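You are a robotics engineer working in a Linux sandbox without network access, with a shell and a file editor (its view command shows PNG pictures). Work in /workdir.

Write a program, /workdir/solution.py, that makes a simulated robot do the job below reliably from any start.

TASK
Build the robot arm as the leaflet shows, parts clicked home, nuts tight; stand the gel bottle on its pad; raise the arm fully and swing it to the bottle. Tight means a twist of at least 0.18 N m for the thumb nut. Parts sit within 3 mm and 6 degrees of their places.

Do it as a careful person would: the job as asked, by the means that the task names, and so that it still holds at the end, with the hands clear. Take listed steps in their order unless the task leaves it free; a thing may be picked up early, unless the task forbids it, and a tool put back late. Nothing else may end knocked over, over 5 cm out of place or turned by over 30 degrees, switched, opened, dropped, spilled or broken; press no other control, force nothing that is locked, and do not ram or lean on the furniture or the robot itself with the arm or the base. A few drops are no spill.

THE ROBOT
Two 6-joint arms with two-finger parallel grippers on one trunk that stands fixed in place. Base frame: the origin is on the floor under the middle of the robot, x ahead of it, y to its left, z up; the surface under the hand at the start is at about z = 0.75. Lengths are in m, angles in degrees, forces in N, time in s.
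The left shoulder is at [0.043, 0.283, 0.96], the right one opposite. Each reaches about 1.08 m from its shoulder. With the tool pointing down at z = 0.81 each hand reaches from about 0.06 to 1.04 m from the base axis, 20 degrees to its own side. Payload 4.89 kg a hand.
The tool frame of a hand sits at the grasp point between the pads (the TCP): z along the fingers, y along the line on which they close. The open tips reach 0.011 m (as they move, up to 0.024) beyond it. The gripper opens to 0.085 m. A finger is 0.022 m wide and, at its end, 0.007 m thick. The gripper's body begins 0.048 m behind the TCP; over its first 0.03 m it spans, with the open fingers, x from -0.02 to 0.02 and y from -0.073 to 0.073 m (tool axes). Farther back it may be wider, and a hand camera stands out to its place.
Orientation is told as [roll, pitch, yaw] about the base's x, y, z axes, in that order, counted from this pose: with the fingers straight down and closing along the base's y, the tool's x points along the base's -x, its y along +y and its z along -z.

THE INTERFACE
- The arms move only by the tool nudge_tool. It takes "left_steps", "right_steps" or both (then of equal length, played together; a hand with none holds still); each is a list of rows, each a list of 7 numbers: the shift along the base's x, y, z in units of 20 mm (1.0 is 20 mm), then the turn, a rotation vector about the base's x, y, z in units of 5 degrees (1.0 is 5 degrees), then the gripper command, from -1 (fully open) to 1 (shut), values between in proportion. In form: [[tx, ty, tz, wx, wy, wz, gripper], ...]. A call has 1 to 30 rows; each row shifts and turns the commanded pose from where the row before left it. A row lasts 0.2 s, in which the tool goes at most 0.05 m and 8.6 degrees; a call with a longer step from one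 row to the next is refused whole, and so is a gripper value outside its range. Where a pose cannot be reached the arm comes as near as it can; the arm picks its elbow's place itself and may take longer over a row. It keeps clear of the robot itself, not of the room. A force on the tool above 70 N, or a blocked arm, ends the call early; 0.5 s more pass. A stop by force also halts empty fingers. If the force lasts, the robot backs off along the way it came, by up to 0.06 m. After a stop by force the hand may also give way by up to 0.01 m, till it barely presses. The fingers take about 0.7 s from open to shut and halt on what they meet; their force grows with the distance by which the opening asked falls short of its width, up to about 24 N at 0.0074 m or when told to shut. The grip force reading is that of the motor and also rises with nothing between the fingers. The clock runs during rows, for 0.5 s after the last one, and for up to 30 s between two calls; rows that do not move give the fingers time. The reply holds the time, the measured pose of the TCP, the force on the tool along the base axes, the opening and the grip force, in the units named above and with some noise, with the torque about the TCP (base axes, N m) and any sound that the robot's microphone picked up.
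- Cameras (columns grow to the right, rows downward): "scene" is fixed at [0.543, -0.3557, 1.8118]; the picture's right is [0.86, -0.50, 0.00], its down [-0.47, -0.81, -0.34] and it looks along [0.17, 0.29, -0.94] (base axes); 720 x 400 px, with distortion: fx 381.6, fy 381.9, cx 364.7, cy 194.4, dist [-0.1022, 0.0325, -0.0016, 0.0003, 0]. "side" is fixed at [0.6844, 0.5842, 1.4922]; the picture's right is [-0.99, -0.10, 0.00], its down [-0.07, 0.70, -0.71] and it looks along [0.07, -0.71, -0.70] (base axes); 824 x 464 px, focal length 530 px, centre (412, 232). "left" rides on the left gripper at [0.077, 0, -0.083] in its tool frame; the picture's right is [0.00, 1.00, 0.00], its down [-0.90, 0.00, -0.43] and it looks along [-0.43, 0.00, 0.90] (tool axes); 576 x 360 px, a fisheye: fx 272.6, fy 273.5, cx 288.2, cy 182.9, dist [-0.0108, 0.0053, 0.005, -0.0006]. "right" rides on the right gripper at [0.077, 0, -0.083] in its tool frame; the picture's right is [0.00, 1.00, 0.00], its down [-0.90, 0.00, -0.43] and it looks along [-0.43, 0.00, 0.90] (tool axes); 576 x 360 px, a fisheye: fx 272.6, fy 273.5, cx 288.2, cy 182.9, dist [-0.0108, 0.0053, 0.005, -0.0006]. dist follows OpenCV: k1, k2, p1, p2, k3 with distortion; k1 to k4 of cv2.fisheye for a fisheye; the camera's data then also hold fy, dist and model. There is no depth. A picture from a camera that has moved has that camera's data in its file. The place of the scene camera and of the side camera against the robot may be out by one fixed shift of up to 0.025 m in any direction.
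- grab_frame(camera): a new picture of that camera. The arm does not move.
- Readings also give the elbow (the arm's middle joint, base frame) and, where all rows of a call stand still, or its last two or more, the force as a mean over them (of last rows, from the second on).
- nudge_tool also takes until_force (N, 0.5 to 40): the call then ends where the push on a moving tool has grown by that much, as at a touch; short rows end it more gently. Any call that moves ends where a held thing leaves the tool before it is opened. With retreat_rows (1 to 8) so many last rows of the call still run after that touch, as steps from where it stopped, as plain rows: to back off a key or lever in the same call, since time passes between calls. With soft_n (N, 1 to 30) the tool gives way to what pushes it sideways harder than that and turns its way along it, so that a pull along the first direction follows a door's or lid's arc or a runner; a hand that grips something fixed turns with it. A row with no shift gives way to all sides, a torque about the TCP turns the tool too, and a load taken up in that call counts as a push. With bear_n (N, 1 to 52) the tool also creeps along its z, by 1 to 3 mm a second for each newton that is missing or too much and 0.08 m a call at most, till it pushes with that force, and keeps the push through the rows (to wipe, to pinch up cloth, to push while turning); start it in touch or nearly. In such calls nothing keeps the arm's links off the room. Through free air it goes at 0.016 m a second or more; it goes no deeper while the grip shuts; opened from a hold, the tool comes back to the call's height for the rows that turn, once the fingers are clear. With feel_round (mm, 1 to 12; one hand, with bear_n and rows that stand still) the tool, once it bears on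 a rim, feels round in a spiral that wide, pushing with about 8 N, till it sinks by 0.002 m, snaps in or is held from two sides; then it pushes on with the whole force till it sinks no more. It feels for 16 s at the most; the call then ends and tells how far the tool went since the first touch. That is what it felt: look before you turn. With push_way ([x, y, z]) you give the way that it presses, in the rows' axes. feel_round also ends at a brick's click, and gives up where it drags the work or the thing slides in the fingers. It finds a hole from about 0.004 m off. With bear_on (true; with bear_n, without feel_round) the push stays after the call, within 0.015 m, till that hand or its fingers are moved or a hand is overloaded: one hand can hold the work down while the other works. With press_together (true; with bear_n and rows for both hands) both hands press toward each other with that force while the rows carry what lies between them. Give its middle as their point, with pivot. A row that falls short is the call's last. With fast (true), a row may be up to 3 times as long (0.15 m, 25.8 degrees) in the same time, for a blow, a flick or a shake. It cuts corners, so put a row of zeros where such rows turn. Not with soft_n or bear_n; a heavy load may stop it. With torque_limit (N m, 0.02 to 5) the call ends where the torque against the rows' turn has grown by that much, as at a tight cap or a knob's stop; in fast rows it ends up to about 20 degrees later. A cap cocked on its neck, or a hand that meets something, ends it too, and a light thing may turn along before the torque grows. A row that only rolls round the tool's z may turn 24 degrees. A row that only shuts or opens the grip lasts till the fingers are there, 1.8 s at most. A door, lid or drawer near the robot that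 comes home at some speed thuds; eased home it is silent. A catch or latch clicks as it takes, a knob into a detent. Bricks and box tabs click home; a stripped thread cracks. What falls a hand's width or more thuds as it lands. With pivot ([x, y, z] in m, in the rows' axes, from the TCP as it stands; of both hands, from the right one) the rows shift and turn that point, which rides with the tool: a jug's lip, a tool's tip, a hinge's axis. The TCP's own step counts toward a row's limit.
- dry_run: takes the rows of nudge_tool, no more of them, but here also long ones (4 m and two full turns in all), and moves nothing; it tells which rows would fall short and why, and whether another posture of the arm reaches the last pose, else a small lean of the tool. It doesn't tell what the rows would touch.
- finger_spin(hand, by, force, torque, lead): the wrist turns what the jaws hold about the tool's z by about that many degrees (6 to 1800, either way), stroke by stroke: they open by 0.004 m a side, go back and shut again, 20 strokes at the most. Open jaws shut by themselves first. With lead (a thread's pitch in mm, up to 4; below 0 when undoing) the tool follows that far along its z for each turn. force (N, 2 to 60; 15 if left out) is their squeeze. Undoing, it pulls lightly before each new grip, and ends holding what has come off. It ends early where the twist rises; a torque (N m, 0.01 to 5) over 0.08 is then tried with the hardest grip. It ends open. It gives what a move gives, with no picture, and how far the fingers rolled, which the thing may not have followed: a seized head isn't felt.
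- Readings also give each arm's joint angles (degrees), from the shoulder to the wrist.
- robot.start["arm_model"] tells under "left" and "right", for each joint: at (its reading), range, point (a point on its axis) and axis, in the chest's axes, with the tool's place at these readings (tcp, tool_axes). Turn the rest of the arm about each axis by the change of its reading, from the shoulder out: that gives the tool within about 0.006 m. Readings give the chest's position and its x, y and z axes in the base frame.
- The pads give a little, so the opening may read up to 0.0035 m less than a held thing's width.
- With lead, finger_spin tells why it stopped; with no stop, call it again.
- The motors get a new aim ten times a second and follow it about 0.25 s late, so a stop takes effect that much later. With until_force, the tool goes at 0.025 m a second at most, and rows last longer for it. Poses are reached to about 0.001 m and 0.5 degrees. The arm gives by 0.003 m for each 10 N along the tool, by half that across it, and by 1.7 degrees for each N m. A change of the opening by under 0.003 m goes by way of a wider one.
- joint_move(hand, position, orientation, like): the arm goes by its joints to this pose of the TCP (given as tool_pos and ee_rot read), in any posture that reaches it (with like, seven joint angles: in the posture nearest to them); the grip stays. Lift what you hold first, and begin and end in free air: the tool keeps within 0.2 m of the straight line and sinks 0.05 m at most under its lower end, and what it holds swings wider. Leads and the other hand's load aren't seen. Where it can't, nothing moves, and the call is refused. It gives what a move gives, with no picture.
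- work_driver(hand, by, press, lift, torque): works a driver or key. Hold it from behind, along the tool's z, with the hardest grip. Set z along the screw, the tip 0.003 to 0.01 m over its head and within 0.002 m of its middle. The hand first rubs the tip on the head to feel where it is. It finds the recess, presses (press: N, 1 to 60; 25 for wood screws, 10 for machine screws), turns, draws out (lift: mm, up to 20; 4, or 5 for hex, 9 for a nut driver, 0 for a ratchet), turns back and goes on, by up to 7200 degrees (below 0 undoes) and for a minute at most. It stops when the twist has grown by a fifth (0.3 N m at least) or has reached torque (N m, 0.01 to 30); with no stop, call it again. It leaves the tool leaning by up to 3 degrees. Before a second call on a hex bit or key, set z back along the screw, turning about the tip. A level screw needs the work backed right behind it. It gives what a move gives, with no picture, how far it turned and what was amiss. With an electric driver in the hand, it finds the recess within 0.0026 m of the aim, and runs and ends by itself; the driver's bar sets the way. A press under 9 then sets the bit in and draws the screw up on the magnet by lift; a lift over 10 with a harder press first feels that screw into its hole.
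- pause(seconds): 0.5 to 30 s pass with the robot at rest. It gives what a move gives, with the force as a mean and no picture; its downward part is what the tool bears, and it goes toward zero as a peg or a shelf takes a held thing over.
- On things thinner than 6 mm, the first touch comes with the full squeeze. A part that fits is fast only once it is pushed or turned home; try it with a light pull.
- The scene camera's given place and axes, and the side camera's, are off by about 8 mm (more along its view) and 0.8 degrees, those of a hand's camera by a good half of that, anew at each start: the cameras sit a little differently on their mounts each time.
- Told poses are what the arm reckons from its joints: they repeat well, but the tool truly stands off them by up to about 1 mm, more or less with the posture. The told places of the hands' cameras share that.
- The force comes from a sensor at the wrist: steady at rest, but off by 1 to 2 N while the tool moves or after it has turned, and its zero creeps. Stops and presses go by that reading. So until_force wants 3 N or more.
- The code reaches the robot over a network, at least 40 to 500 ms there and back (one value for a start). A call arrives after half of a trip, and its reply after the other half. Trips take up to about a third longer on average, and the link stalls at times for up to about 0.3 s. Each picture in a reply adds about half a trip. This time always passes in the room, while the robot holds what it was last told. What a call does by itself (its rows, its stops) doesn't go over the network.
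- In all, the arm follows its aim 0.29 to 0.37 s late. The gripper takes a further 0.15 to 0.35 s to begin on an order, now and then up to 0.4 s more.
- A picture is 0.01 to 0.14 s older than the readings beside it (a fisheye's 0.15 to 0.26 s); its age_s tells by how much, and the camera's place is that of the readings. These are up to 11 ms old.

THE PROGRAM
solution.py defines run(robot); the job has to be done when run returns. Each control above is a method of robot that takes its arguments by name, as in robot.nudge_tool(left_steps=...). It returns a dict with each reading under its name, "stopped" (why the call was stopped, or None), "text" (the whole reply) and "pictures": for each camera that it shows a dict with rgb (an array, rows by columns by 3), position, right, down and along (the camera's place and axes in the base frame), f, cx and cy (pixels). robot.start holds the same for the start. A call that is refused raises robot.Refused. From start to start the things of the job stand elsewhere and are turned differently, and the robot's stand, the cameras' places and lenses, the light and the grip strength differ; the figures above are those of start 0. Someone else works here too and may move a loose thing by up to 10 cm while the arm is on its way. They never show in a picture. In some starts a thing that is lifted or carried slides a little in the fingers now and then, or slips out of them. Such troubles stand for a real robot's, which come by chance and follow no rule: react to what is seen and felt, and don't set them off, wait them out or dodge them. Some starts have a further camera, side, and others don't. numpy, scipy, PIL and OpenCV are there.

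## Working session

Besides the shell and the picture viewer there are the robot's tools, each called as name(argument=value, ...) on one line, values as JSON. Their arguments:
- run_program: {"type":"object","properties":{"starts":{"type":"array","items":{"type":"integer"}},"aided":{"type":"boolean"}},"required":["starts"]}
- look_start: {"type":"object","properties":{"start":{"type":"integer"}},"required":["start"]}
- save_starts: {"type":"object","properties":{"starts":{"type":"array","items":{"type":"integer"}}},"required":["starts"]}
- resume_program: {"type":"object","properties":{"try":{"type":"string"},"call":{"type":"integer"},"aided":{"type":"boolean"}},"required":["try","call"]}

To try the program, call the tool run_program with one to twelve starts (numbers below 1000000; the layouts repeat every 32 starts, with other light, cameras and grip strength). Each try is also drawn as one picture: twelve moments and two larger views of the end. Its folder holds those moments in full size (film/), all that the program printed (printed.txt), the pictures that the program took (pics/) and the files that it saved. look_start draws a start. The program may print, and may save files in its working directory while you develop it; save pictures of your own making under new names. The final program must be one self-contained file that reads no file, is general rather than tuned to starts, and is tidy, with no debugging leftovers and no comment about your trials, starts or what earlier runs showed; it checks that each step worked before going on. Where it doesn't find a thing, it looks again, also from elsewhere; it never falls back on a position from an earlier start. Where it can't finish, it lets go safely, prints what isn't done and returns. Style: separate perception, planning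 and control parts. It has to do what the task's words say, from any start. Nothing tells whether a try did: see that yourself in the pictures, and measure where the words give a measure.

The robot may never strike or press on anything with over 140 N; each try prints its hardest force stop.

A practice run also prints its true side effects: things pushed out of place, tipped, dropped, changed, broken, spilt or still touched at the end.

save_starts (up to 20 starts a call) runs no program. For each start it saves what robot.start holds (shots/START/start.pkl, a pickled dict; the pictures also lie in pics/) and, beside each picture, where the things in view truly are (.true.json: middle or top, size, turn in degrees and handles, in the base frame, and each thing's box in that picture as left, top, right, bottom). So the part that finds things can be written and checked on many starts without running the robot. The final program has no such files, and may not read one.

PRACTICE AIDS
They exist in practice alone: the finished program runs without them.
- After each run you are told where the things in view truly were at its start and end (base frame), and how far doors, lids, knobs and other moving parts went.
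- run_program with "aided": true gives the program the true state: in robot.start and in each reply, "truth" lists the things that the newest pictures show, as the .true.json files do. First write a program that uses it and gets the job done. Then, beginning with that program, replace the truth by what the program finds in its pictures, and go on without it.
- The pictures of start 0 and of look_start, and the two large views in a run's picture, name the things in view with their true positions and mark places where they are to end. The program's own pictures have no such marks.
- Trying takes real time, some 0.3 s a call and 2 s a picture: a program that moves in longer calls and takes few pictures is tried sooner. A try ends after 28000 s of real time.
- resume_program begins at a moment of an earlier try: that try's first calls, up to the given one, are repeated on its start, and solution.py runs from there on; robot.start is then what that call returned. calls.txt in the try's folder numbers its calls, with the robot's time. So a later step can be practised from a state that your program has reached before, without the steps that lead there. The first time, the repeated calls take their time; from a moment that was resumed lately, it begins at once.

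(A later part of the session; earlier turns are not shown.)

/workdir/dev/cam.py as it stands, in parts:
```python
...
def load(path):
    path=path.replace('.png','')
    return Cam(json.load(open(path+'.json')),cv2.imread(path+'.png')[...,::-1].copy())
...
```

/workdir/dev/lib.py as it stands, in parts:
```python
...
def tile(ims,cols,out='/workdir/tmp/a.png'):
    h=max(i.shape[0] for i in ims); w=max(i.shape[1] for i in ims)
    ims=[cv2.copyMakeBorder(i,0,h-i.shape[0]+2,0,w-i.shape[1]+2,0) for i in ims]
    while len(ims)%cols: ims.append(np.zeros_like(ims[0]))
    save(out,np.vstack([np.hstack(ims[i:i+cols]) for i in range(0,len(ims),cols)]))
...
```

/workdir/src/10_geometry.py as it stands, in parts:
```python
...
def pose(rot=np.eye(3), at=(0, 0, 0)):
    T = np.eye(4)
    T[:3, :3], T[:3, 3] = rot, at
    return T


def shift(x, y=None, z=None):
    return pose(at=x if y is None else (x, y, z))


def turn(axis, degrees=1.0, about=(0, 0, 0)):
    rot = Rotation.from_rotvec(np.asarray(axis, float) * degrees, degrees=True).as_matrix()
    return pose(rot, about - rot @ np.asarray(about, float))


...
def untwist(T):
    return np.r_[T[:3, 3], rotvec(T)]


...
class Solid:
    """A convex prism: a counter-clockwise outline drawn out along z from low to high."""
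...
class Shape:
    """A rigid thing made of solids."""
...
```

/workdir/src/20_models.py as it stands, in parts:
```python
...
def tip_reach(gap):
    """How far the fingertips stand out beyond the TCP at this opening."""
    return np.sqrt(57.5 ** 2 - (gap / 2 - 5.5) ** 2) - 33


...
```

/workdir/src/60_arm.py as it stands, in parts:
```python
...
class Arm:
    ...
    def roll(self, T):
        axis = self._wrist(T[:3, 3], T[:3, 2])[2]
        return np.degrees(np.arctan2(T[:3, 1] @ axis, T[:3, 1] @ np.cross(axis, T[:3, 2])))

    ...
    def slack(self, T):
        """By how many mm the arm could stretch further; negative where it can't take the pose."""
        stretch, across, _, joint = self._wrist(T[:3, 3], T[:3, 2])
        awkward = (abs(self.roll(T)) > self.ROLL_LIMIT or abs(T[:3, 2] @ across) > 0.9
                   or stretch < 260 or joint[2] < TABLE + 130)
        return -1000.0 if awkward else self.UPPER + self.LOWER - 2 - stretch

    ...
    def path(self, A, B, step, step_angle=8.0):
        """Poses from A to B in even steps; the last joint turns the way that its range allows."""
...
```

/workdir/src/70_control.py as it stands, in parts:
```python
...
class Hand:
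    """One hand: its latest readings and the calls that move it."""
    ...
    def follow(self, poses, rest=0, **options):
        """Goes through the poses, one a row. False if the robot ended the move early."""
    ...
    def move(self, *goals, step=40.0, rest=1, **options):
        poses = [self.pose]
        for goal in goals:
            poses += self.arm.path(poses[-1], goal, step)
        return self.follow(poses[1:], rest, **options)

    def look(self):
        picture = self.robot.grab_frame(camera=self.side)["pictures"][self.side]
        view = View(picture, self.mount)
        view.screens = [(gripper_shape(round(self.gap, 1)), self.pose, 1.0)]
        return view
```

```bash
cd /workdir; cat src/40_edges.py src/60_arm.py src/70_control.py dev/lib.py
```

```text
# --------------------------------------------------------------------------------------
# Perception: fitting shapes to the edges in pictures
# --------------------------------------------------------------------------------------

class Outline:
    """The edge points of a posed shape that one view shows, with the contrast across each."""

    STEP = 0.5

    def __init__(self, shape, T, view, reach, screens=()):
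        self.view = view
        rows = shape.edges
        to_eye = unit(apply(inv(T), view.eye) - rows[:, :3])
        first, second = np.sum(rows[:, 6:9] * to_eye, 1), np.sum(rows[:, 9:12] * to_eye, 1)
        rim = (first > 0) != (second > 0)
        crease = (first > 0) & (second > 0) & (rows[:, 12] == 0)
        keep = (rim | crease) & (np.abs(np.sum(rows[:, 3:6] * to_eye, 1)) < 0.94)
        keep[keep] = view.sees(apply(T, rows[keep, :3]), [(shape, T, -0.15), *screens])
        self.index = np.flatnonzero(keep)
        rows = rows[keep]
        self.points = rows[:, :3]
        self.trust = np.where(rim[keep], 1.0, 0.35) * rows[:, 13]
        self.pixels = view.project(apply(T, self.points))
        along = view.project(apply(T, self.points + 0.1 * rows[:, 3:6])) - self.pixels
        self.trust *= np.minimum(1, np.linalg.norm(along, axis=1) * shape.edge_spacing * 4)
        along = unit(along)
        self.across = along[:, ::-1] * [1, -1]
        count = int(np.ceil(reach / self.STEP))
        self.offsets = np.arange(-count, count + 1) * self.STEP
        self.peaks = np.zeros((len(rows), len(self.offsets)))
        self.places = self.peaks + self.offsets
        if len(rows):
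            self._find_peaks(along, count)

    def _find_peaks(self, along, count):
        steps = np.arange(-count - 2, count + 3) * self.STEP
        line = self.pixels[:, None] + steps[:, None] * self.across[:, None]
        tone = sum(sample(self.view.tone, line + s * along[:, None]) for s in (-1, 0, 1)) / 3
        slope = tone[:, 2:] - tone[:, :-2]
        grey = slope.mean(2)
        slope = np.sqrt(grey ** 2 + 2 * np.sum((slope - grey[..., None]) ** 2, 2))
        before, here, after = slope[:, :-2], slope[:, 1:-1], slope[:, 2:]
        self.peaks = np.where((here >= before) & (here > after), here, 0)
        bend = np.minimum(before - 2 * here + after, -1e-6)
        self.places = self.offsets + self.STEP * np.clip((before - after) / (2 * bend), -1, 1)

    def offset(self, T, points=None):
        """How far across its edge each point has moved when the shape has the pose T."""
        pixels = self.view.project(apply(T, self.points if points is None else points))
        return np.sum((pixels - self.pixels) * self.across, 1)

    def match(self, T, slack):
        """Each point's way to its likeliest edge (pixels) and the weight that this deserves."""
        gaps = self.places - self.offset(T)[:, None]
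        strength = self.peaks ** 2 / (self.peaks ** 2 + 36) * (self.peaks + 10) ** 0.5
        best = np.argmax(strength * np.exp(-0.5 * (gaps / (1.5 * slack)) ** 2), 1)
        rows = np.arange(len(best))
        gap, peak = gaps[rows, best], self.peaks[rows, best]
        return gap, self.trust * peak ** 2 / (peak ** 2 + 36) / (1 + (gap / slack) ** 2) ** 2

    def rates(self, T, frame):
        """How the offsets change when the shape shifts and turns in the given frame."""
        world = apply(T, self.points)
        pixels = self.view.project(world)
        slope = np.stack([np.sum((self.view.project(world + 0.01 * axis) - pixels)
                                 * self.across, 1) for axis in frame[:3, :3].T], 1) / 0.01
        return np.c_[slope, np.radians(np.cross(apply(inv(frame), world), slope))]


@dataclass
class Fit:
    pose: np.ndarray
    support: float
    spread: np.ndarray


def fit_edges(shape, T, views, freedom, reach=4.0, screens=(), axes=None, prior=None):
    """Moves the shape onto the edges in the views.

    freedom: how far the pose may stray from the prior (T itself if none is given), as three
    shifts and three turns along the axes (the world's if none are given), about the middle.
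    """
    prior = T if prior is None else prior
    frame = pose(np.eye(3) if axes is None else axes[:3, :3], apply(prior, shape.middle))
    stiffness = np.diag(1 / np.asarray(freedom, float) ** 2)
    for slacks in ((reach / 2, reach / 2, reach / 3, reach / 4), (1.0, 0.8, 0.7, 0.6, 0.6)):
        outlines = [Outline(shape, T, v, 2 * slacks[0] + 1, screens) for v in views]
        rates = [o.rates(T, frame) for o in outlines]
        for slack in slacks:
            normal = stiffness.copy()
            pull = -stiffness @ untwist(inv(frame) @ T @ inv(prior) @ frame)
            for outline, rate in zip(outlines, rates):
                gap, weight = outline.match(T, slack)
                weight = weight / (4 * slack ** 2)
                normal += rate.T @ (rate * weight[:, None])
                pull += rate.T @ (weight * gap)
            T = frame @ twist(np.linalg.solve(normal, pull)) @ inv(frame) @ T
    found = sum(o.match(T, 1.2)[1].sum() for o in outlines)
    wanted = sum(o.trust.sum() for o in outlines)
    return Fit(T, found / (wanted + 5), np.sqrt(np.diag(np.linalg.inv(normal))))


# --------------------------------------------------------------------------------------
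# Planning: what an arm reaches
# --------------------------------------------------------------------------------------

DOWN = pose(np.diag([-1.0, 1.0, -1.0]))


class Arm:
    """The geometry of one arm in its elbow-up posture."""

    UPPER, LOWER, WRIST, TOOL, OFFSET = 425.0, 392.0, 100.0, 242.0, 134.0
    ROLL_LIMIT = 168.0

    def __init__(self, start, side):
        self.side = side
        self.sign = 1 if side == "left" else -1
        chest = np.array(start["chest position"]) * 1000
        self.shoulder = chest + np.array(start["arm_model"][side]["point"][0]) * 1000
        self.rest = shift(430, self.sign * 560, 1120) @ DOWN

    def _wrist(self, at, z):
        """The arm's stretch, its sideways axis, the wrist's axis and its first joint's place."""
        centre = at - self.TOOL * z - self.shoulder
        radius = max(np.hypot(*centre[:2]), self.OFFSET + 1)
        bearing = np.arctan2(centre[1], centre[0]) + self.sign * np.arcsin(self.OFFSET / radius)
        ahead = np.array([np.cos(bearing), np.sin(bearing), 0])
        across = np.array([-ahead[1], ahead[0], 0])
        axis = unit(np.cross(z, across))
        joint = centre - self.WRIST * axis
        return np.hypot(joint @ ahead, joint[2]), across, axis, joint + self.shoulder

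    def roll(self, T):
        axis = self._wrist(T[:3, 3], T[:3, 2])[2]
        return np.degrees(np.arctan2(T[:3, 1] @ axis, T[:3, 1] @ np.cross(axis, T[:3, 2])))

    def tool_pose(self, at, z, roll):
        axis = self._wrist(at, z)[2]
        y = np.cos(np.radians(roll)) * np.cross(axis, z) + np.sin(np.radians(roll)) * axis
        return pose(np.array([np.cross(y, z), y, z]).T, at)

    def slack(self, T):
        """By how many mm the arm could stretch further; negative where it can't take the pose."""
        stretch, across, _, joint = self._wrist(T[:3, 3], T[:3, 2])
        awkward = (abs(self.roll(T)) > self.ROLL_LIMIT or abs(T[:3, 2] @ across) > 0.9
                   or stretch < 260 or joint[2] < TABLE + 130)
        return -1000.0 if awkward else self.UPPER + self.LOWER - 2 - stretch

    def drawn_in(self, T, slack=12.0):
        """The pose, moved toward the shoulder till the arm has that much slack."""
        at, z, roll = T[:3, 3].copy(), T[:3, 2], self.roll(T)
        for _ in range(4):
            excess = self._wrist(at, z)[0] - (self.UPPER + self.LOWER - 2 - slack)
            if excess > 0:
                at[:2] -= unit((at - self.TOOL * z - self.shoulder)[:2]) * excess * 1.05
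        return self.tool_pose(at, z, roll)

    def path(self, A, B, step, step_angle=8.0):
        """Poses from A to B in even steps; the last joint turns the way that its range allows."""
        first, last = self.roll(A), self.roll(B)
        swivel = abs(last - first) + angle(A[:3, 2], B[:3, 2])
        count = int(np.ceil(max(np.linalg.norm(B[:3, 3] - A[:3, 3]) / step,
                                swivel / step_angle, 1)))
        return [self.tool_pose(A[:3, 3] + s * (B[:3, 3] - A[:3, 3]),
                               unit(A[:3, 2] + s * (B[:3, 2] - A[:3, 2])),
                               first + s * (last - first))
                for s in np.arange(1, count + 1) / count]

    def look_pose(self, target, distance, bearing, slant):
        """The tool's pose that shows the target a little above the fingers in the picture."""
        aim = turn(Z, bearing) @ turn(Y, -slant)
        eye = np.asarray(target, float) + distance * aim[:3, 2]
        camera = shift(eye) @ aim @ turn(Y, -9) @ pose(np.array([Y, X, -Z]).T)
        return camera @ inv(HAND_CAMERA)


# --------------------------------------------------------------------------------------
# Control
# --------------------------------------------------------------------------------------

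class Hand:
    """One hand: its latest readings and the calls that move it."""

    def __init__(self, robot, side):
        self.robot, self.side = robot, side
        self.arm = Arm(robot.start, side)
        self.mount = np.eye(4)
        self.opening = 85.0
        self.read(robot.start)

    def read(self, reply):
        def value(name):
            return np.array(reply[f"{self.side}_{name}"], float)

        rot = Rotation.from_euler("xyz", value("ee_rot"), degrees=True).as_matrix()
        self.pose = pose(rot, value("tool_pos") * 1000) @ DOWN
        self.gap = float(value("finger_gap")) * 1000
        self.force, self.torque = value("ft_force"), value("wrist_torque")
        self.stopped, self.text = reply["stopped"], reply["text"]

    def rows(self, poses):
        rows, last = [], self.pose
        for T in poses:
            rows.append([*((T[:3, 3] - last[:3, 3]) / 20), *(rotvec(T @ inv(last)) / 5),
                         1 - 2 * self.opening / 85])
            last = T
        return [[float(v) for v in row] for row in rows]

    def follow(self, poses, rest=0, **options):
        """Goes through the poses, one a row. False if the robot ended the move early."""
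        rows = self.rows(poses + [poses[-1] if poses else self.pose] * rest)
        calls = -(-len(rows) // 30)
        for chunk in np.array_split(np.array(rows), calls):
            self.read(self.robot.nudge_tool(**{f"{self.side}_steps": chunk.tolist()}, **options))
            if self.stopped:
                return False
        return True

    def move(self, *goals, step=40.0, rest=1, **options):
        poses = [self.pose]
        for goal in goals:
            poses += self.arm.path(poses[-1], goal, step)
        return self.follow(poses[1:], rest, **options)

    def look(self):
        picture = self.robot.grab_frame(camera=self.side)["pictures"][self.side]
        view = View(picture, self.mount)
        view.screens = [(gripper_shape(round(self.gap, 1)), self.pose, 1.0)]
        return view
import glob,json,pickle,sys
for _f in sorted(glob.glob('/workdir/src/*.py')):
    exec(compile(open(_f).read(),_f,'exec'),globals())
def loadpic(path):
    path=path.replace('.png','')
    d=json.load(open(path+'.json')); d['rgb']=cv2.imread(path+'.png')[...,::-1].copy(); return d
def runpics(run,cam):
    return {int(f.split('/')[-1].split('_')[0]):loadpic(f) for f in sorted(glob.glob(f'/workdir/runs/{run}_*/pics/*_{cam}.png')) if '/000_' not in f}
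def save(p,rgb): cv2.imwrite(p,np.ascontiguousarray(rgb[...,::-1]))
def tile(ims,cols,out='/workdir/tmp/a.png'):
    h=max(i.shape[0] for i in ims); w=max(i.shape[1] for i in ims)
    ims=[cv2.copyMakeBorder(i,0,h-i.shape[0]+2,0,w-i.shape[1]+2,0) for i in ims]
    while len(ims)%cols: ims.append(np.zeros_like(ims[0]))
    save(out,np.vstack([np.hstack(ims[i:i+cols]) for i in range(0,len(ims),cols)]))
def draw(view,items,centre=None,half=None,n=400,label='',gamma=0.75):
    """items: [(shape,T)], crop round centre (world) with half size in mm"""
    if centre is None: c=np.array(view.rgb.shape[1::-1])/2; hp=c.copy(); s=n/(2*hp[0])
    else:
        centre=np.array(centre,float); c=view.project(centre); hp=np.ones(2)*half*view.focal[0]/np.linalg.norm(centre-view.eye); s=n/(2*hp[0])
    o=c-hp
    im=cv2.warpAffine(view.rgb,np.array([[s,0,-o[0]*s],[0,s,-o[1]*s]]),(int(2*hp[0]*s),int(2*hp[1]*s)),flags=cv2.INTER_CUBIC)
    im=((im/255.)**gamma*255).astype(np.uint8)
    for k,(sh,T) in enumerate(items):
        ol=Outline(sh,T,view,2,[(a,b,-0.15) for j,(a,b) in enumerate(items) if j!=k])
        if not len(ol.points): continue
        g,w=ol.match(T,1.2)
        for p,q in zip((ol.pixels-o)*s,w/(ol.trust+1e-9)):
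            cv2.circle(im,(int(p[0]*8),int(p[1]*8)),7,(0,255,0) if q>0.4 else (255,0,255),-1,cv2.LINE_AA,3)
    cv2.putText(im,str(label),(3,12),0,0.45,(255,255,0))
    return im
def measure(build,P,free,T,views,tfree=(5,5,5,3,3,3),cal=True,percam=0.3,slacks=(3,2,1.5,1,.8,.7,.6,.6),screens=(),show=True):
    """joint fit of shape parameters, pose, mount and small per-view offsets"""
    P=dict(P); n=len(views); k=len(free); dv=np.zeros((n,6)); T0=T.copy(); P0=dict(P)
    mount=inv(views[0].told)@views[0].pose
    for slack in slacks:
        sh=build(P); E=sh.edges; D=[]
        for f in free:
            Q=dict(P); Q[f]+=1e-4; e=build(Q).edges
            D.append((e[:,:3]-E[:,:3])/1e-4 if e.shape==E.shape else np.zeros((len(E),3)))
        N=np.zeros((k+12+6*n,)*2); g=np.zeros(len(N)); tot=[]
        for i,v in enumerate(views):
            o=Outline(sh,T,v,2*slack+1,screens)
            if not len(o.points): continue
            gap,w=o.match(T,slack); w=w/slack**2; tot.append((gap,w))
            Jp=np.array([o.offset(T,o.points+0.01*d[o.index])/0.01 for d in D]).reshape(k,len(gap)).T
            Jc=-o.rates(T,v.pose); J=np.hstack([Jp,o.rates(T,T),Jc,Jc]); idx=np.r_[0:k+12,k+12+6*i:k+18+6*i]
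            N[np.ix_(idx,idx)]+=J.T@(J*w[:,None]); g[idx]+=J.T@(w*gap)
        sd=np.r_[[2]*k,tfree,([5]*3+[1]*3) if cal else [1e-4]*6,np.tile([percam]*3+[percam/4]*3,n)]
        cur=np.r_[[P[f]-P0[f] for f in free],untwist(inv(T0)@T),np.zeros(6),dv.ravel()]
        N+=np.diag(1/sd**2); d=np.linalg.solve(N,g-cur/sd**2)
        for f,x in zip(free,d): P[f]+=x
        T=T@twist(d[k:k+6]); mount=mount@twist(d[k+6:k+12]); dv+=d[k+12:].reshape(n,6)
        for v,x in zip(views,dv): v.pose=v.told@mount@twist(x)
    gap=np.concatenate([t[0] for t in tot]); w=np.concatenate([t[1] for t in tot])
    if show:
        s=np.sqrt(np.diag(np.linalg.inv(N)))
        print('rms',round(float(np.sqrt((w*gap**2).sum()/w.sum())),2),'pose',np.round(untwist(T),2),'mount',np.round(untwist(mount),2),'dv',np.round(dv.std(0),2))
        print(', '.join(f'{f}={P[f]:.2f}'+('?' if s[j]>0.3 else '') for j,f in enumerate(free)))
    return P,T
np.set_printoptions(suppress=True,linewidth=200,precision=3)
```

run_program(starts=[6,7], aided=true)

```text
start 6: the program ran to its end; ended at 57 s after 33 calls; force stops 0; side effects: none; picture: runs/010_start6/film.png
truly, at the start (base frame, m): arm base middle [0.77, -0.24, 0.796], turned -90.0 degrees; teal forearm middle [0.617, -0.308, 0.777], turned -90.0 degrees; hand gel bottle middle [0.689, -0.559, 0.794], turned -171.0 degrees; blue cell middle [0.692, 0.16, 0.765], turned 67.0 degrees; blue cell middle [0.651, 0.169, 0.759], turned 180.0 degrees; battery cover middle [0.837, 0.045, 0.773], turned -90.0 degrees; orange shoulder motor middle [0.648, -0.007, 0.797], turned -174.0 degrees; brass counterweight middle [0.759, -0.034, 0.769], turned 76.0 degrees; thumb nut middle [0.695, 0.069, 0.767], turned 31.0 degrees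; thumb nut middle [0.573, 0.166, 0.757], turned 104.0 degrees; cream wrist motor middle [0.598, -0.161, 0.779], turned 98.0 degrees; orange gripper block middle [0.747, 0.038, 0.77], turned 4.0 degrees; jaw middle [0.594, -0.073, 0.766], turned 2.0 degrees; jaw middle [0.553, -0.165, 0.756], turned 88.0 degrees; arm kit board middle [0.722, -0.14, 0.758], turned -90.0 degrees; upper arm middle [0.807, -0.174, 0.82], turned to -0.0 degrees (shut 0.0, open 25.0)
truly, at the end (base frame, m): arm base middle [0.77, -0.24, 0.796], turned -90.0 degrees; teal forearm middle [0.617, -0.308, 0.777], turned -90.0 degrees; hand gel bottle middle [0.689, -0.559, 0.794], turned -171.0 degrees; blue cell middle [0.692, 0.16, 0.765], turned 67.0 degrees; blue cell middle [0.651, 0.169, 0.759], turned 180.0 degrees; battery cover middle [0.837, 0.045, 0.773], turned -90.0 degrees; orange shoulder motor middle [0.648, -0.007, 0.797], turned -174.0 degrees; brass counterweight middle [0.759, -0.034, 0.769], turned 76.0 degrees; thumb nut middle [0.695, 0.069, 0.767], turned 31.0 degrees; thumb nut middle [0.573, 0.166, 0.757], turned 104.0 degrees; cream wrist motor middle [0.598, -0.161, 0.779], turned 98.0 degrees; orange gripper block middle [0.747, 0.038, 0.77], turned 4.0 degrees; jaw middle [0.594, -0.073, 0.766], turned 2.0 degrees; jaw middle [0.553, -0.165, 0.756], turned 88.0 degrees; blue press top middle [0.689, -0.559, 0.85], turned to 0.0 degrees (shut 0.0, open 20.0); gel bottle cap middle [0.689, -0.559, 0.836], turned -171.0 degrees
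truly, parts that move: upper arm turns from 0 (shut) to 25 (open) degrees: -0 at the start, -0 to -0 on the way, -0 at the end; blue press top turns from 0 (shut) to 20 (open) degrees: 0 at the start, 0 to 0 on the way, 0 at the end; arm turntable turns from 0 (shut) to 24 (open) degrees: 0 at the start, 0 to 0 on the way, 0 at the end
8693.402155637741 62.435832023620605

start 7: the program ran to its end; ended at 52 s after 33 calls; force stops 0; side effects: none; picture: runs/010_start7/film.png
truly, at the start (base frame, m): arm base middle [0.772, -0.202, 0.796], turned -90.0 degrees; teal forearm middle [0.618, -0.269, 0.777], turned -90.0 degrees; hand gel bottle middle [0.719, -0.572, 0.794], turned -56.0 degrees; blue cell middle [0.627, -0.105, 0.769], turned -39.0 degrees; blue cell middle [0.756, 0.145, 0.769], turned -61.0 degrees; battery cover middle [0.874, 0.141, 0.773], turned 1.0 degrees; orange shoulder motor middle [0.672, 0.148, 0.797], turned -17.0 degrees; brass counterweight middle [0.665, 0.005, 0.769], turned 56.0 degrees; thumb nut middle [0.612, 0.238, 0.757], turned -153.0 degrees; thumb nut middle [0.695, 0.065, 0.767], turned 176.0 degrees; cream wrist motor middle [0.739, 0.071, 0.779], turned 120.0 degrees; orange gripper block middle [0.773, 0.246, 0.76], turned -114.0 degrees; jaw middle [0.551, -0.121, 0.756], turned -99.0 degrees; jaw middle [0.576, 0.011, 0.766], turned 103.0 degrees; rechargeable battery middle [0.837, 0.229, 0.778], turned 95.0 degrees; rechargeable battery middle [0.837, 0.265, 0.778], turned 58.0 degrees
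truly, at the end (base frame, m): arm base middle [0.772, -0.202, 0.796], turned -90.0 degrees; teal forearm middle [0.618, -0.269, 0.777], turned -90.0 degrees; hand gel bottle middle [0.719, -0.572, 0.794], turned -56.0 degrees; blue cell middle [0.627, -0.105, 0.769], turned -39.0 degrees; blue cell middle [0.756, 0.145, 0.769], turned -61.0 degrees; battery cover middle [0.874, 0.141, 0.773], turned 1.0 degrees; orange shoulder motor middle [0.672, 0.148, 0.797], turned -17.0 degrees; brass counterweight middle [0.665, 0.005, 0.769], turned 56.0 degrees; thumb nut middle [0.612, 0.238, 0.757], turned -153.0 degrees; thumb nut middle [0.695, 0.065, 0.767], turned 176.0 degrees; cream wrist motor middle [0.739, 0.071, 0.779], turned 120.0 degrees; orange gripper block middle [0.773, 0.246, 0.76], turned -114.0 degrees; jaw middle [0.551, -0.121, 0.756], turned -99.0 degrees; jaw middle [0.576, 0.011, 0.766], turned 103.0 degrees; blue press top middle [0.719, -0.572, 0.85], turned to 0.0 degrees (shut 0.0, open 20.0); gel bottle cap middle [0.719, -0.572, 0.836], turned -56.0 degrees
truly, parts that move: blue press top turns from 0 (shut) to 20 (open) degrees: 0 at the start, 0 to 0 on the way, 0 at the end; upper arm turns from 0 (shut) to 25 (open) degrees: -0 at the start, -0 to -0 on the way, -0 at the end; arm turntable turns from 0 (shut) to 24 (open) degrees: 0 at the start, 0 to 0 on the way, 0 at the end
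8695.516274929047 54.11684012413025
```

```bash
cd /workdir; cp solution.py dev/collect.py; cat > tmp/t.py <<'E'
import sys; sys.path.insert(0,'/workdir/dev')
from lib import *
out,truth=pickle.load(open('runs/010_start6/data.pkl','rb'))
tile([o['pic']['rgb'] for o in out[:12]],3)
print(truth[0]); print(out[0]['pic'].keys())
E
python3 tmp/t.py; ls -la runs/010_start6
```

```text
{'name': 'arm base', 'centre': [0.77, -0.24, 0.796], 'size': [0.34, 0.19, 0.072], 'yaw': -90.0, 'tilt': 0, 'foot_top_z': [0.76, 0.832]}
dict_keys(['position', 'right', 'down', 'along', 'f', 'cx', 'cy', 'fy', 'dist', 'model', 'age_s', 'rgb'])
total 12524
drwxr-xr-x  4 agent agent     4096 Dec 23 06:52 .
drwxr-xr-x 11 agent agent     4096 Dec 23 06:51 ..
-rw-r--r--  1 agent agent      675 Jan  1  1970 calls.txt
-rw-r--r--  1 agent agent 11212755 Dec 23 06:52 data.pkl
drwxr-xr-x  2 agent agent     4096 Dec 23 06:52 film
-rw-r--r--  1 agent agent  1577897 Jan  1  1970 film.png
drwxr-xr-x  2 agent agent     4096 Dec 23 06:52 pics
-rw-r--r--  1 agent agent       37 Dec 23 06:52 printed.txt
-rw-r--r--  1 agent agent     1376 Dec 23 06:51 solution.py
```

View /workdir/tmp/a.png

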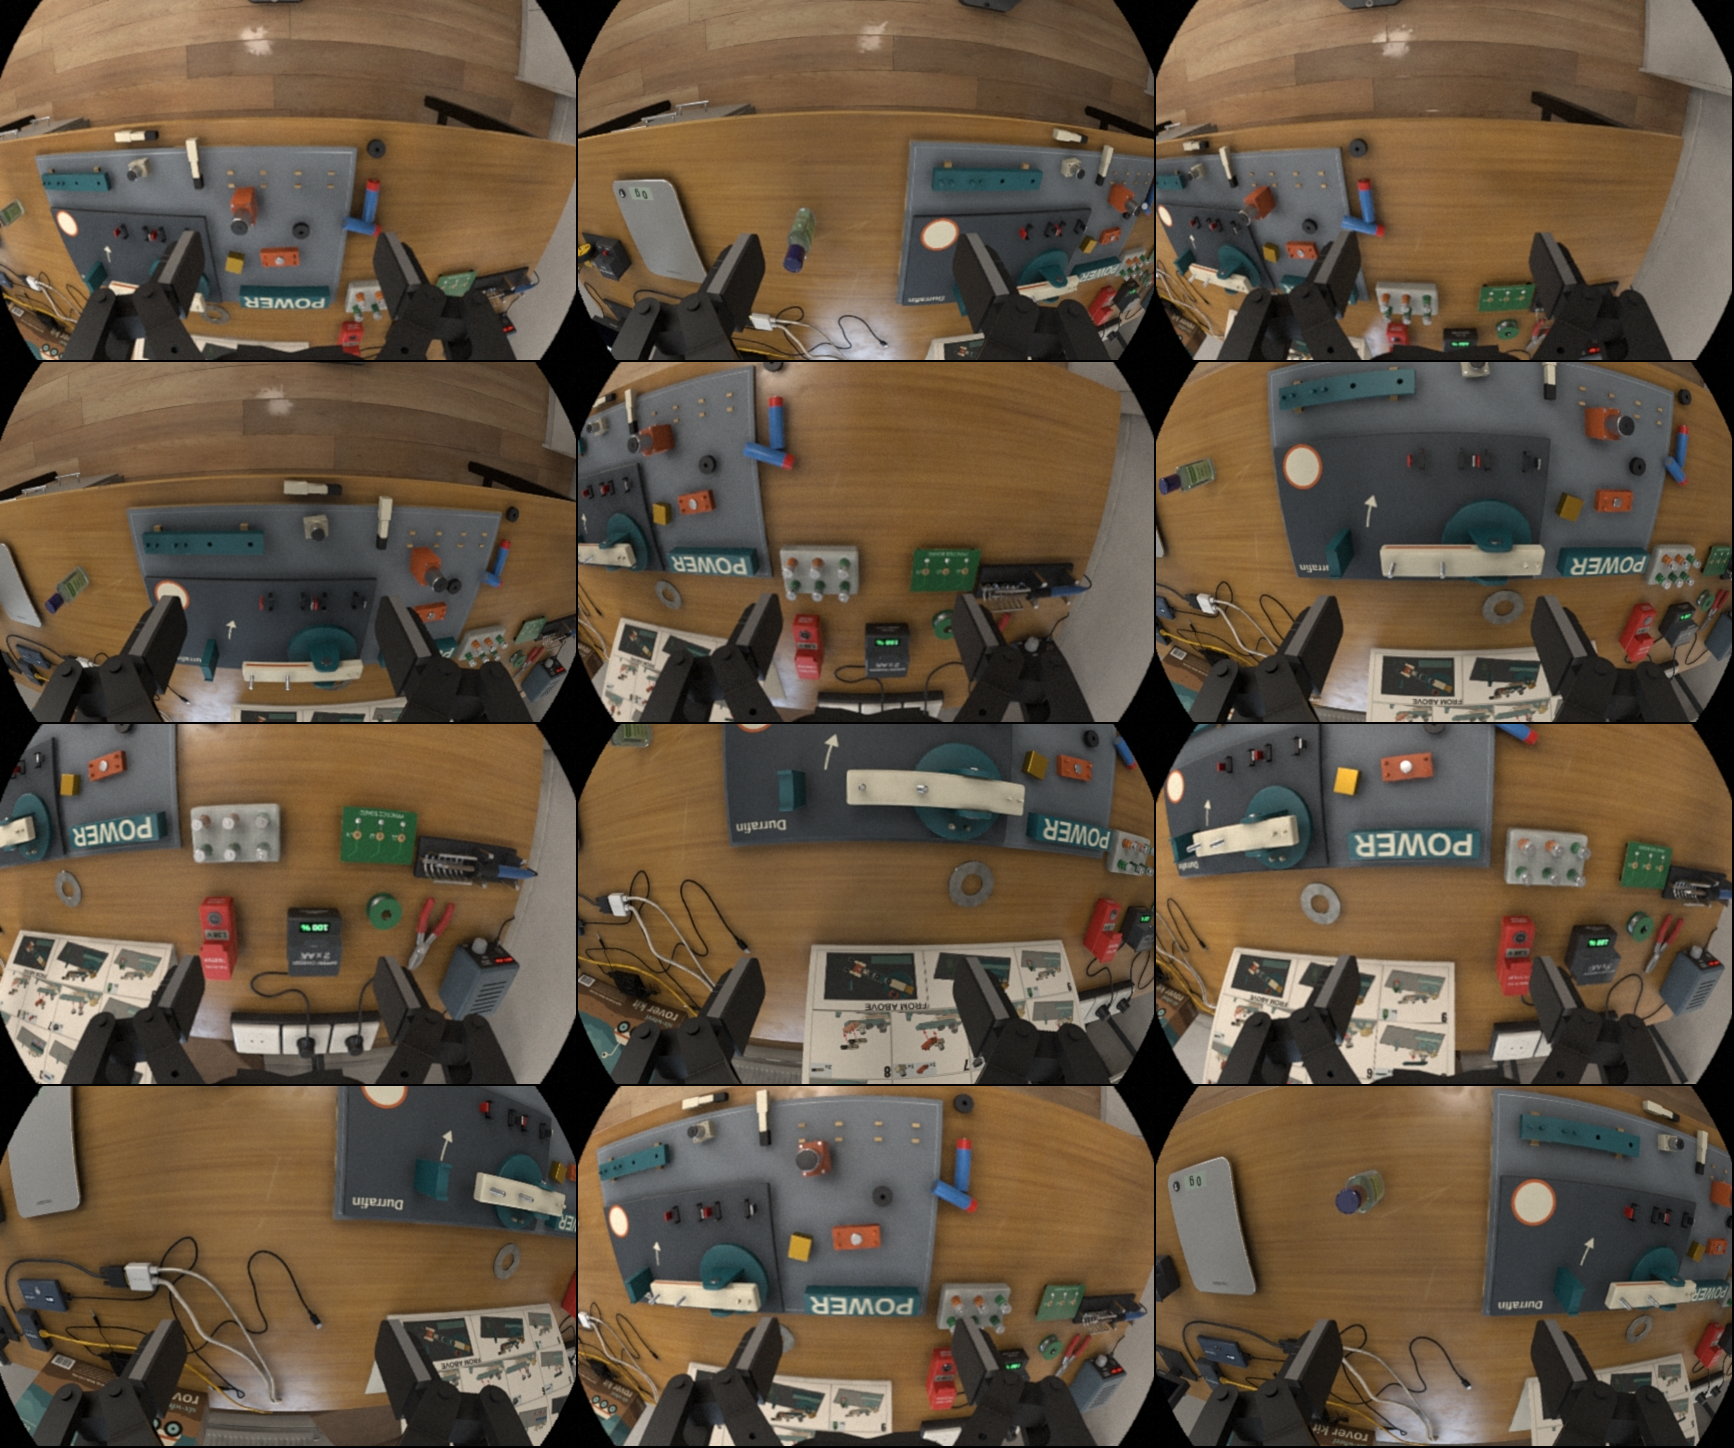

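```bash
cd /workdir; cat tmp/mparts.py; python3 - <<'E'
import pickle
d=pickle.load(open('shots/7/start.pkl','rb')); print(d.keys())
import json
for t in json.load(open('shots/7/pics/000_scene.true.json')): print(t)
E
ls shots/7 shots/7/pics
```

```text
import sys; sys.path.insert(0,'dev')
from lib import *
fing=Shape([box(30,(40,90),(-70,14),'black'),box(30,(-90,-40),(-70,14),'black'),box(80,150,(-90,-45),'black')])
CAM=pose(np.array([[0,1,0],[-0.902,0,-0.4317],[-0.4317,0,0.902]]).T,(77,0,-83))
def views(side,m):
    V={k:View(p,twist(m)) for k,p in runpics('008',side).items()}
    for v in V.values(): v.screens=[(fing,v.pose@inv(CAM),0)]
    return V
G=lambda P:type('g',(),P)
side=turn(Y,90)
def cell(P): g=G(P); return Shape([rod((0,0),g.d,(-g.l/2,g.r),'blue',frame=shift(0,0,9)@side),rod((0,0),g.d,(g.r,g.l/2),'red',frame=shift(0,0,9)@side)],1.5)
def cw(P): g=G(P); return Shape([box(g.a,g.b,(0,g.h),'brass')],1.5)
def nut(P): g=G(P); return Shape([rod((0,0),g.d,(0,g.h),'black'),rod((0,0),g.hole,(g.h,g.h+.1),'black')],1.5)
def motor(P): g=G(P); return Shape([box(g.a,g.b,(0,g.h),'c'),rod((0,0),g.d,(g.h,g.h2),'c'),rod((0,0),g.d2,(g.h2,g.h3),'c'),rod((0,0),g.d3,(g.h3,g.h4),'c')],1.5)
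def block(P): g=G(P); return Shape([box(g.a,g.b,(0,g.h),'c'),rod((0,0),g.d,(g.h,g.h2),'c')]+[rod((s*g.px,t*g.py),g.pd,(g.h,g.ph),'c') for s in(-1,1) for t in(-1,1)],1.5)
def jaw(P): g=G(P); return Shape([box((-g.l/2,g.x1),g.w1,(0,g.h1),'c'),box((g.x1,g.x2),g.w2,(g.z2,g.h2),'c'),box((g.x2,g.l/2),g.w3,(g.z3,g.h3),'c')],1.5)
def fore(P): g=G(P); return Shape([box(g.l,g.w,(0,g.h),'c')]+[rod((x,0),g.hd,(g.h,g.h+.1),'c') for x in(g.o1,g.o2)]+[rod((x,0),g.pd,(g.h,g.ph),'c') for x in(g.p1,g.p2,g.p3,g.p4)],1.5)
def bottle(P):
    g=G(P); a=(np.arange(32)+.5)*np.pi/16; e=np.c_[g.a/2*np.sign(np.cos(a))*abs(np.cos(a))**.8,g.b/2*np.sign(np.sin(a))*abs(np.sin(a))**.8]
    return Shape([Solid(e,0,g.h,'c',smooth=True),rod((0,0),g.d,(g.c0,g.c1),'c')],1.5)
L=views('left',[6.4,.7,-6.2,.25,0,-.07]); R=views('right',[7.2,.1,-9.7,-.4,.17,-.05])
at=lambda x,y,z,a:shift(x,y,z)@turn(Z,a)
J=[('cell',cell,dict(d=18,l=65,r=20.5),at(722,280,750,93),L),('cw',cw,dict(a=26,b=30,h=18),at(817,135,760,-90),L),('nut',nut,dict(d=24.5,h=12,hole=6.5),at(750,158,760,0),L),
('wrist',motor,dict(a=28,b=22,h=17,d=16,h2=33,d2=15,h3=36,d3=6,h4=38),at(668,143,760,162),L),('block',block,dict(a=28,b=58,h=13,d=14,h2=15,px=7,py=22,pd=5,ph=20),at(688,89,760,73),L),
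('jaw',jaw,dict(l=70,x1=-6,w1=13,h1=13,x2=17,w2=9,z2=1,h2=12,w3=11,z3=0.5,h3=12.5),at(692,-16,760,-90),L),
('shoulder',motor,dict(a=36,b=26,h=44,d=22,h2=69,d2=21,h3=73,d3=8,h4=75),at(647,-58,760,141.5),L),
('fore',fore,dict(l=165,w=28,h=12,hd=6.5,o1=-67,o2=-15,pd=5,ph=19,p1=18,p2=32,p3=61,p4=75),at(736,-359,750,169),R),
('bottle',bottle,dict(a=38,b=25,h=70,d=23,c0=76,c1=102),at(710,-449,750,120),R)]
ims=[]
for n,b,P,T,V in J:
    if len(sys.argv)>1 and n not in sys.argv: continue
    sh=b(P); c=apply(T,sh.middle)
    ks=sorted(V,key=lambda k:np.linalg.norm(V[k].project(c)-[288,145])+np.linalg.norm(V[k].eye-c)*.5)[:7 if V is L else 5]
    vs=[V[k] for k in ks]
    T=fit_edges(sh,T,vs,[2,2,1,.1,.1,1],4).pose
    print(n); Q,T=measure(b,P,list(P),T,vs,tfree=(3,3,.5,.3,.3,3),cal=False,percam=.2,slacks=(2.5,2,1.5,1,.8,.6,.6))
    ims+=[draw(v,[(b(Q),T)],c,sh.radius*1.1,300,n) for v in vs[:2]]
tile(ims,6)
dict_keys(['stopped', 'text', 'clock', 'left_tool_pos', 'left_ee_rot', 'left_ft_force', 'left_wrist_torque', 'left_finger_gap', 'left_finger_force', 'left_joint angles', 'left_elbow', 'right_tool_pos', 'right_ee_rot', 'right_ft_force', 'right_wrist_torque', 'right_finger_gap', 'right_finger_force', 'right_joint angles', 'right_elbow', 'chest position', 'chest axes', 'pictures', 'arm_model'])
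time_s
things
shots/7:
pics
start.pkl

shots/7/pics:
000_left.json
000_left.png
000_left.true.json
000_right.json
000_right.png
000_right.true.json
000_scene.json
000_scene.png
000_scene.true.json
000_side.json
000_side.png
000_side.true.json
```

```bash
cd /workdir; cat > src/25_kinds.py <<'E'


def _cell_solids():
    axis = shift(0, 0, 9) @ ALONG_X
    return [rod((0, 0), 18, (-32, 20), "blue", frame=axis),
            rod((0, 0), 18, (20, 32), "red", frame=axis)]


def _motor_solids(size, paint, can, height):
    return [box(*size[:2], (0, size[2]), paint),
            rod((0, 0), can, (size[2], height - 5), "steel"),
            rod((0, 0), can - 1.2, (height - 5, height - 2), "black"),
            rod((0, 0), can / 3, (height - 2, height), "steel", sharp=0.3)]


def _block_solids():
    solids = [box(28, 58, (0, 12.7), "orange"), rod((0, 0), 13.5, (12.7, 16), "steel")]
    return solids + [rod((x, y), 5, (12.7, 20), "orange", sharp=0.3)
                     for x in (-7, 7) for y in (-22.5, 22.5)]


def _jaw_solids():
    return [box((-35, -6.4), 13, (0, 13), "cream"), box((-6.4, 17), 9, (0.7, 12.3), "cream"),
            box((17, 35), 11.6, (0.7, 12.3), "black")]


def _forearm_solids():
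    solids = [box(165, 28, (0, 11.5), "teal")]
    solids += [rod((x, 0), 6.5, (11.5, 11.6), None) for x in (-67, -15)]
    return solids + [rod((x, 0), 5, (11.5, 19.5), "teal", sharp=0.3)
                     for x in (18.3, 32.3, 60.5, 74.5)]


def _nut_solids():
    return [rod((0, 0), 13, (0, 4), "black", sharp=0.3), rod((0, 0), 25, (4, 14), "black"),
            rod((0, 0), 6.3, (14, 14.1), "black", sharp=0.3)]


def _bottle_solids():
    a = (np.arange(32) + 0.5) * np.pi / 16
    ring = np.c_[np.cos(a), np.sin(a)]
    oval = np.sign(ring) * np.abs(ring) ** 0.8 * (18.5, 12.5)
    return [Solid(oval, 0, 70, "gel", smooth=True), rod((0, 0), 23, (76, 102), "navy")]


SHAPES = dict(cell=Shape(_cell_solids()), cover=Shape([box(155, 32, (0, 27), "teal")]),
              weight=Shape([box(26, 30, (0, 18), "brass")]),
              shoulder=Shape(_motor_solids((36, 26, 44), "orange", 23, 75)),
              wrist=Shape(_motor_solids((28, 22, 15), "cream", 16.4, 38)),
              block=Shape(_block_solids()), jaw=Shape(_jaw_solids()),
              forearm=Shape(_forearm_solids()), nut=Shape(_nut_solids()), bottle=Shape(_bottle_solids()))
E
cat > dev/mech.py <<'E'
from lib import *
NAMES={'blue cell':'cell','battery cover':'cover','brass counterweight':'weight','orange shoulder motor':'shoulder','cream wrist motor':'wrist','orange gripper block':'block','jaw':'jaw','teal forearm':'forearm','thumb nut':'nut','hand gel bottle':'bottle','arm base':'base'}
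def truth_poses(things):
    out={}
    for t in things:
        k=NAMES.get(t['name'])
        if k: out.setdefault(k,[]).append(shift(t['centre'][0]*1000,t['centre'][1]*1000,t['foot_top_z'][0]*1000)@turn(Z,t['yaw']))
    return out
def start_truth(n):
    th={}
    for f in glob.glob(f'/workdir/shots/{n}/pics/*.true.json'):
        for t in json.load(open(f))['things']: th[(t['name'],tuple(t['centre']))]=t
    return list(th.values())
SEAT=dict(cell=[shift(-117,-65,15.5),shift(-43,-65,15.5)],cover=[shift(-80,-65,12)],weight=[shift(-141.5,37,67.5)],shoulder=[shift(-100,77.5,21.2)],
 forearm=[shift(22.9,37,67.5)],nut=[shift(-44,37,79),shift(8,37,79)],block=[shift(90.4,37,79)],wrist=[shift(48.2,37,79)],jaw=[shift(111.1,14.5,91.7),shift(111.1,59.5,91.7)],bottle=[shift(*PAD)])
# x, closing angle, width, tip height
GRIP=dict(cell=(0,0,18,2),cover=(0,0,32,8),weight=(0,0,30,3),shoulder=(0,90,36,25),forearm=(0,0,28,2),nut=(0,0,25,3),block=(0,90,28,2),wrist=(0,0,22,2),jaw=(-20.7,0,13,2),bottle=(0,0,25,45))
def log(h,tag,ref=None):
    s=h.text[h.text.find('sound'):][:100].replace('\n',' ') if 'sound' in h.text else ''
    p=untwist(inv(ref)@h.pose) if ref is not None else untwist(h.pose@inv(DOWN))
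    print(f'{tag:10s}',np.round(p,1),'F',np.round(h.force,1),'T',np.round(h.torque,2),'gap %.1f'%h.gap,(h.stopped or '')[:150],s)
def grip(h,o,rest=4):
    h.opening=o; h.follow([],rest)
def up(T,z): T=T.copy(); T[2,3]=z; return T
def choose(H,kind,P,S):
    x,a,w,t=GRIP[kind]; best=None
    for h in H:
        for f in (0,180):
            for sym in ((0,180) if kind in('cover','weight','shoulder','wrist','block','bottle') else (0,)):
                G=shift(x,0,t+tip_reach(w))@turn(Z,a+f)@DOWN
                Pp=P@turn(Z,sym)
                A,B=Pp@G,S@G
                sc=min(h.arm.slack(up(A,920)),h.arm.slack(up(B,920)),60)-0.2*abs(h.arm.roll(B))-0.1*abs(h.arm.roll(A))+0.05*h.arm.sign*A[1,3]
                if best is None or sc>best[0]: best=(sc,h,G,A,B)
    return best[1:]
def fetch(H,kind,P,S):
    h,G,A,B=choose(H,kind,P,S); w=GRIP[kind][2]
    for o in H:
        if o is not h and np.linalg.norm(o.pose[:3,3]-o.arm.rest[:3,3])>20: o.move(up(o.pose,960),o.arm.rest)
    h.opening=w+16; zs=960 if kind=='bottle' else 930
    h.move(up(h.pose,max(zs,h.pose[2,3])),up(A,zs),shift(0,0,40)@A); h.move(A,step=15,until_force=10); log(h,kind+' at',A)
    grip(h,0); log(h,'grip',A)
    h.move(up(A,zs),up(B,zs),shift(0,0,35)@B); log(h,'over',B)
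    return h,B
E
cat > solution.py <<'E'
import sys; sys.path.insert(0,'/workdir/dev')
from mech import *
def run(robot):
    H=[Hand(robot,'left'),Hand(robot,'right')]
    T=truth_poses(start_truth(7)); base=T['base'][0]
    for kind,i in (('cell',0),('cell',1),('cover',0),('weight',0),('shoulder',0),('forearm',0)):
        print('---',kind)
        h,B=fetch(H,kind,T[kind][i],base@SEAT[kind][i])
        h.move(shift(0,0,-2)@B,step=4,until_force=4); log(h,'touch',B)
        if kind=='cell' and i==0: print(h.text)
        for n in (8,16,30):
            h.follow([],5,bear_n=n); log(h,f'bear{n}',B)
        if kind=='cell' and i==0: print(h.text)
        grip(h,GRIP[kind][2]+12); log(h,'open',B)
        h.move(up(h.pose,920)); h.look()
E
```

```text
(no output)
```

run_program(starts=[7], aided=true)

```text
start 7: the program crashed; ended at 53 s after 24 calls; force stops 0; side effects: none; picture: runs/011_start7/film.png
truly, at the start (base frame, m): arm base middle [0.772, -0.202, 0.796], turned -90.0 degrees; teal forearm middle [0.618, -0.269, 0.777], turned -90.0 degrees; hand gel bottle middle [0.719, -0.572, 0.794], turned -56.0 degrees; blue cell middle [0.627, -0.105, 0.769], turned -39.0 degrees; blue cell middle [0.756, 0.145, 0.769], turned -61.0 degrees; battery cover middle [0.874, 0.141, 0.773], turned 1.0 degrees; orange shoulder motor middle [0.672, 0.148, 0.797], turned -17.0 degrees; brass counterweight middle [0.665, 0.005, 0.769], turned 56.0 degrees; thumb nut middle [0.612, 0.238, 0.757], turned -153.0 degrees; thumb nut middle [0.695, 0.065, 0.767], turned 176.0 degrees; cream wrist motor middle [0.739, 0.071, 0.779], turned 120.0 degrees; orange gripper block middle [0.773, 0.246, 0.76], turned -114.0 degrees; jaw middle [0.551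, -0.121, 0.756], turned -99.0 degrees; jaw middle [0.576, 0.011, 0.766], turned 103.0 degrees; rechargeable battery middle [0.837, 0.229, 0.778], turned 95.0 degrees; rechargeable battery middle [0.837, 0.265, 0.778], turned 58.0 degrees
truly, at the end (base frame, m): arm base middle [0.772, -0.202, 0.796], turned -90.0 degrees; teal forearm middle [0.618, -0.269, 0.777], turned -90.0 degrees; hand gel bottle middle [0.719, -0.572, 0.794], turned -56.0 degrees; blue cell middle [0.707, -0.085, 0.785], turned -90.0 degrees; blue cell middle [0.707, -0.159, 0.785], turned -90.0 degrees; battery cover middle [0.874, 0.141, 0.773], turned 1.0 degrees; orange shoulder motor middle [0.672, 0.148, 0.797], turned -17.0 degrees; brass counterweight middle [0.665, 0.005, 0.769], turned 56.0 degrees; thumb nut middle [0.612, 0.238, 0.757], turned -153.0 degrees; thumb nut middle [0.695, 0.065, 0.767], turned 176.0 degrees; cream wrist motor middle [0.739, 0.071, 0.779], turned 120.0 degrees; orange gripper block middle [0.773, 0.246, 0.76], turned -114.0 degrees; jaw middle [0.551, -0.121, 0.756], turned -99.0 degrees; jaw middle [0.576, 0.011, 0.766], turned 103.0 degrees; upper arm middle [0.809, -0.136, 0.82], turned to -0.0 degrees (shut 0.0, open 25.0); arm kit board middle [0.724, -0.102, 0.758], turned -90.0 degrees
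truly, parts that move: upper arm turns from 0 (shut) to 25 (open) degrees: -0 at the start, -0 to -0 on the way, -0 at the end; arm turntable turns from 0 (shut) to 24 (open) degrees: 0 at the start, 0 to 0 on the way, 0 at the end
0259, -0.3368, 1.368]
left joints allow a turn about the tool's z of: [110.0, -230.0]
chest position: [-0.0006, 0.0001, 0.9601]
chest axes: [[1.0, 0.0, 0.0008], [0.0, 1.0, -0.0002], [-0.0008, 0.0002, 1.0]]
open       [-1.4  0.9  4.6 -0.2 -0.3 -0.1] F [-0.3  0.2  0.4] T [-0.05 -0.05  0.01] gap 30.4  
--- cell
cell at    [ 0.4 -0.5 -0.3 -0.2 -0.1  0.1] F [-0.2  0.1 -0.2] T [ 0.01 -0.05  0.  ] gap 34.4  
grip       [ 0.4 -0.5 -0.3 -0.2 -0.1  0.1] F [ 0.1  0.1 -0.2] T [-0.01  0.01  0.01] gap 18.1  
over       [  0.    0.5 -35.   -0.   -0.1  -0.3] F [ 0.2 -0.1  0.1] T [0.   0.04 0.  ] gap 18.1  
touch      [ 0.7  0.5 -5.6  0.  -0.1  0.2] F [ 0.3  0.8 -1.9] T [-0.04  0.07  0.01] gap 18.1 stopped in row 10 (left hand): the force on the tool changed by as much as was asked; the commanded pose now lies on the row's line, as far along as t 
bear8      [ 0.5  0.4 -1.8 -0.1 -0.1  0.2] F [-2.3  1.4  5.6] T [ 0.09 -0.01  0.  ] gap 18.1  
bear16     [ 0.6  0.1 -0.6 -0.1 -0.2  0.2] F [-5.   4.  15.3] T [0.   0.08 0.01] gap 18.1  
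bear30     [-0.1  0.4  2.4 -0.2 -0.   0.3] F [-7.7  6.  26.7] T [0.03 0.11 0.  ] gap 17.7  
open       [ 0.   0.3  2.1 -0.2 -0.   0.3] F [ 0.  -0.1  0.1] T [0.   0.01 0.01] gap 30.0  
--- cover
Traceback (most recent call last):
  File "solution.py", line 8, in run
    h,B=fetch(H,kind,T[kind][i],base@SEAT[kind][i])
        ~~~~~^^^^^^^^^^^^^^^^^^^^^^^^^^^^^^^^^^^^^^
  File "/workdir/dev/mech.py", line 41, in fetch
    h.move(up(h.pose,max(zs,h.pose[2,3])),up(A,zs),shift(0,0,40)@A); h.move(A,step=15,until_force=10); log(h,kind+' at',A)
    ~~~~~~^^^^^^^^^^^^^^^^^^^^^^^^^^^^^^^^^^^^^^^^^^^^^^^^^^^^^^^^^
  File "/workdir/src/70_control.py", line 49, in move
    return self.follow(poses[1:], rest, **options)
           ~~~~~~~~~~~^^^^^^^^^^^^^^^^^^^^^^^^^^^^
  File "/workdir/src/70_control.py", line 40, in follow
    self.read(self.robot.nudge_tool(**{f"{self.side}_steps": chunk.tolist()}, **options))
              ~~~~~~~~~~~~~~~~~~~~~^^^^^^^^^^^^^^^^^^^^^^^^^^^^^^^^^^^^^^^^^^^^^^^^^^^^^
Refused: row 2 steps farther than a row can; nothing moved
```

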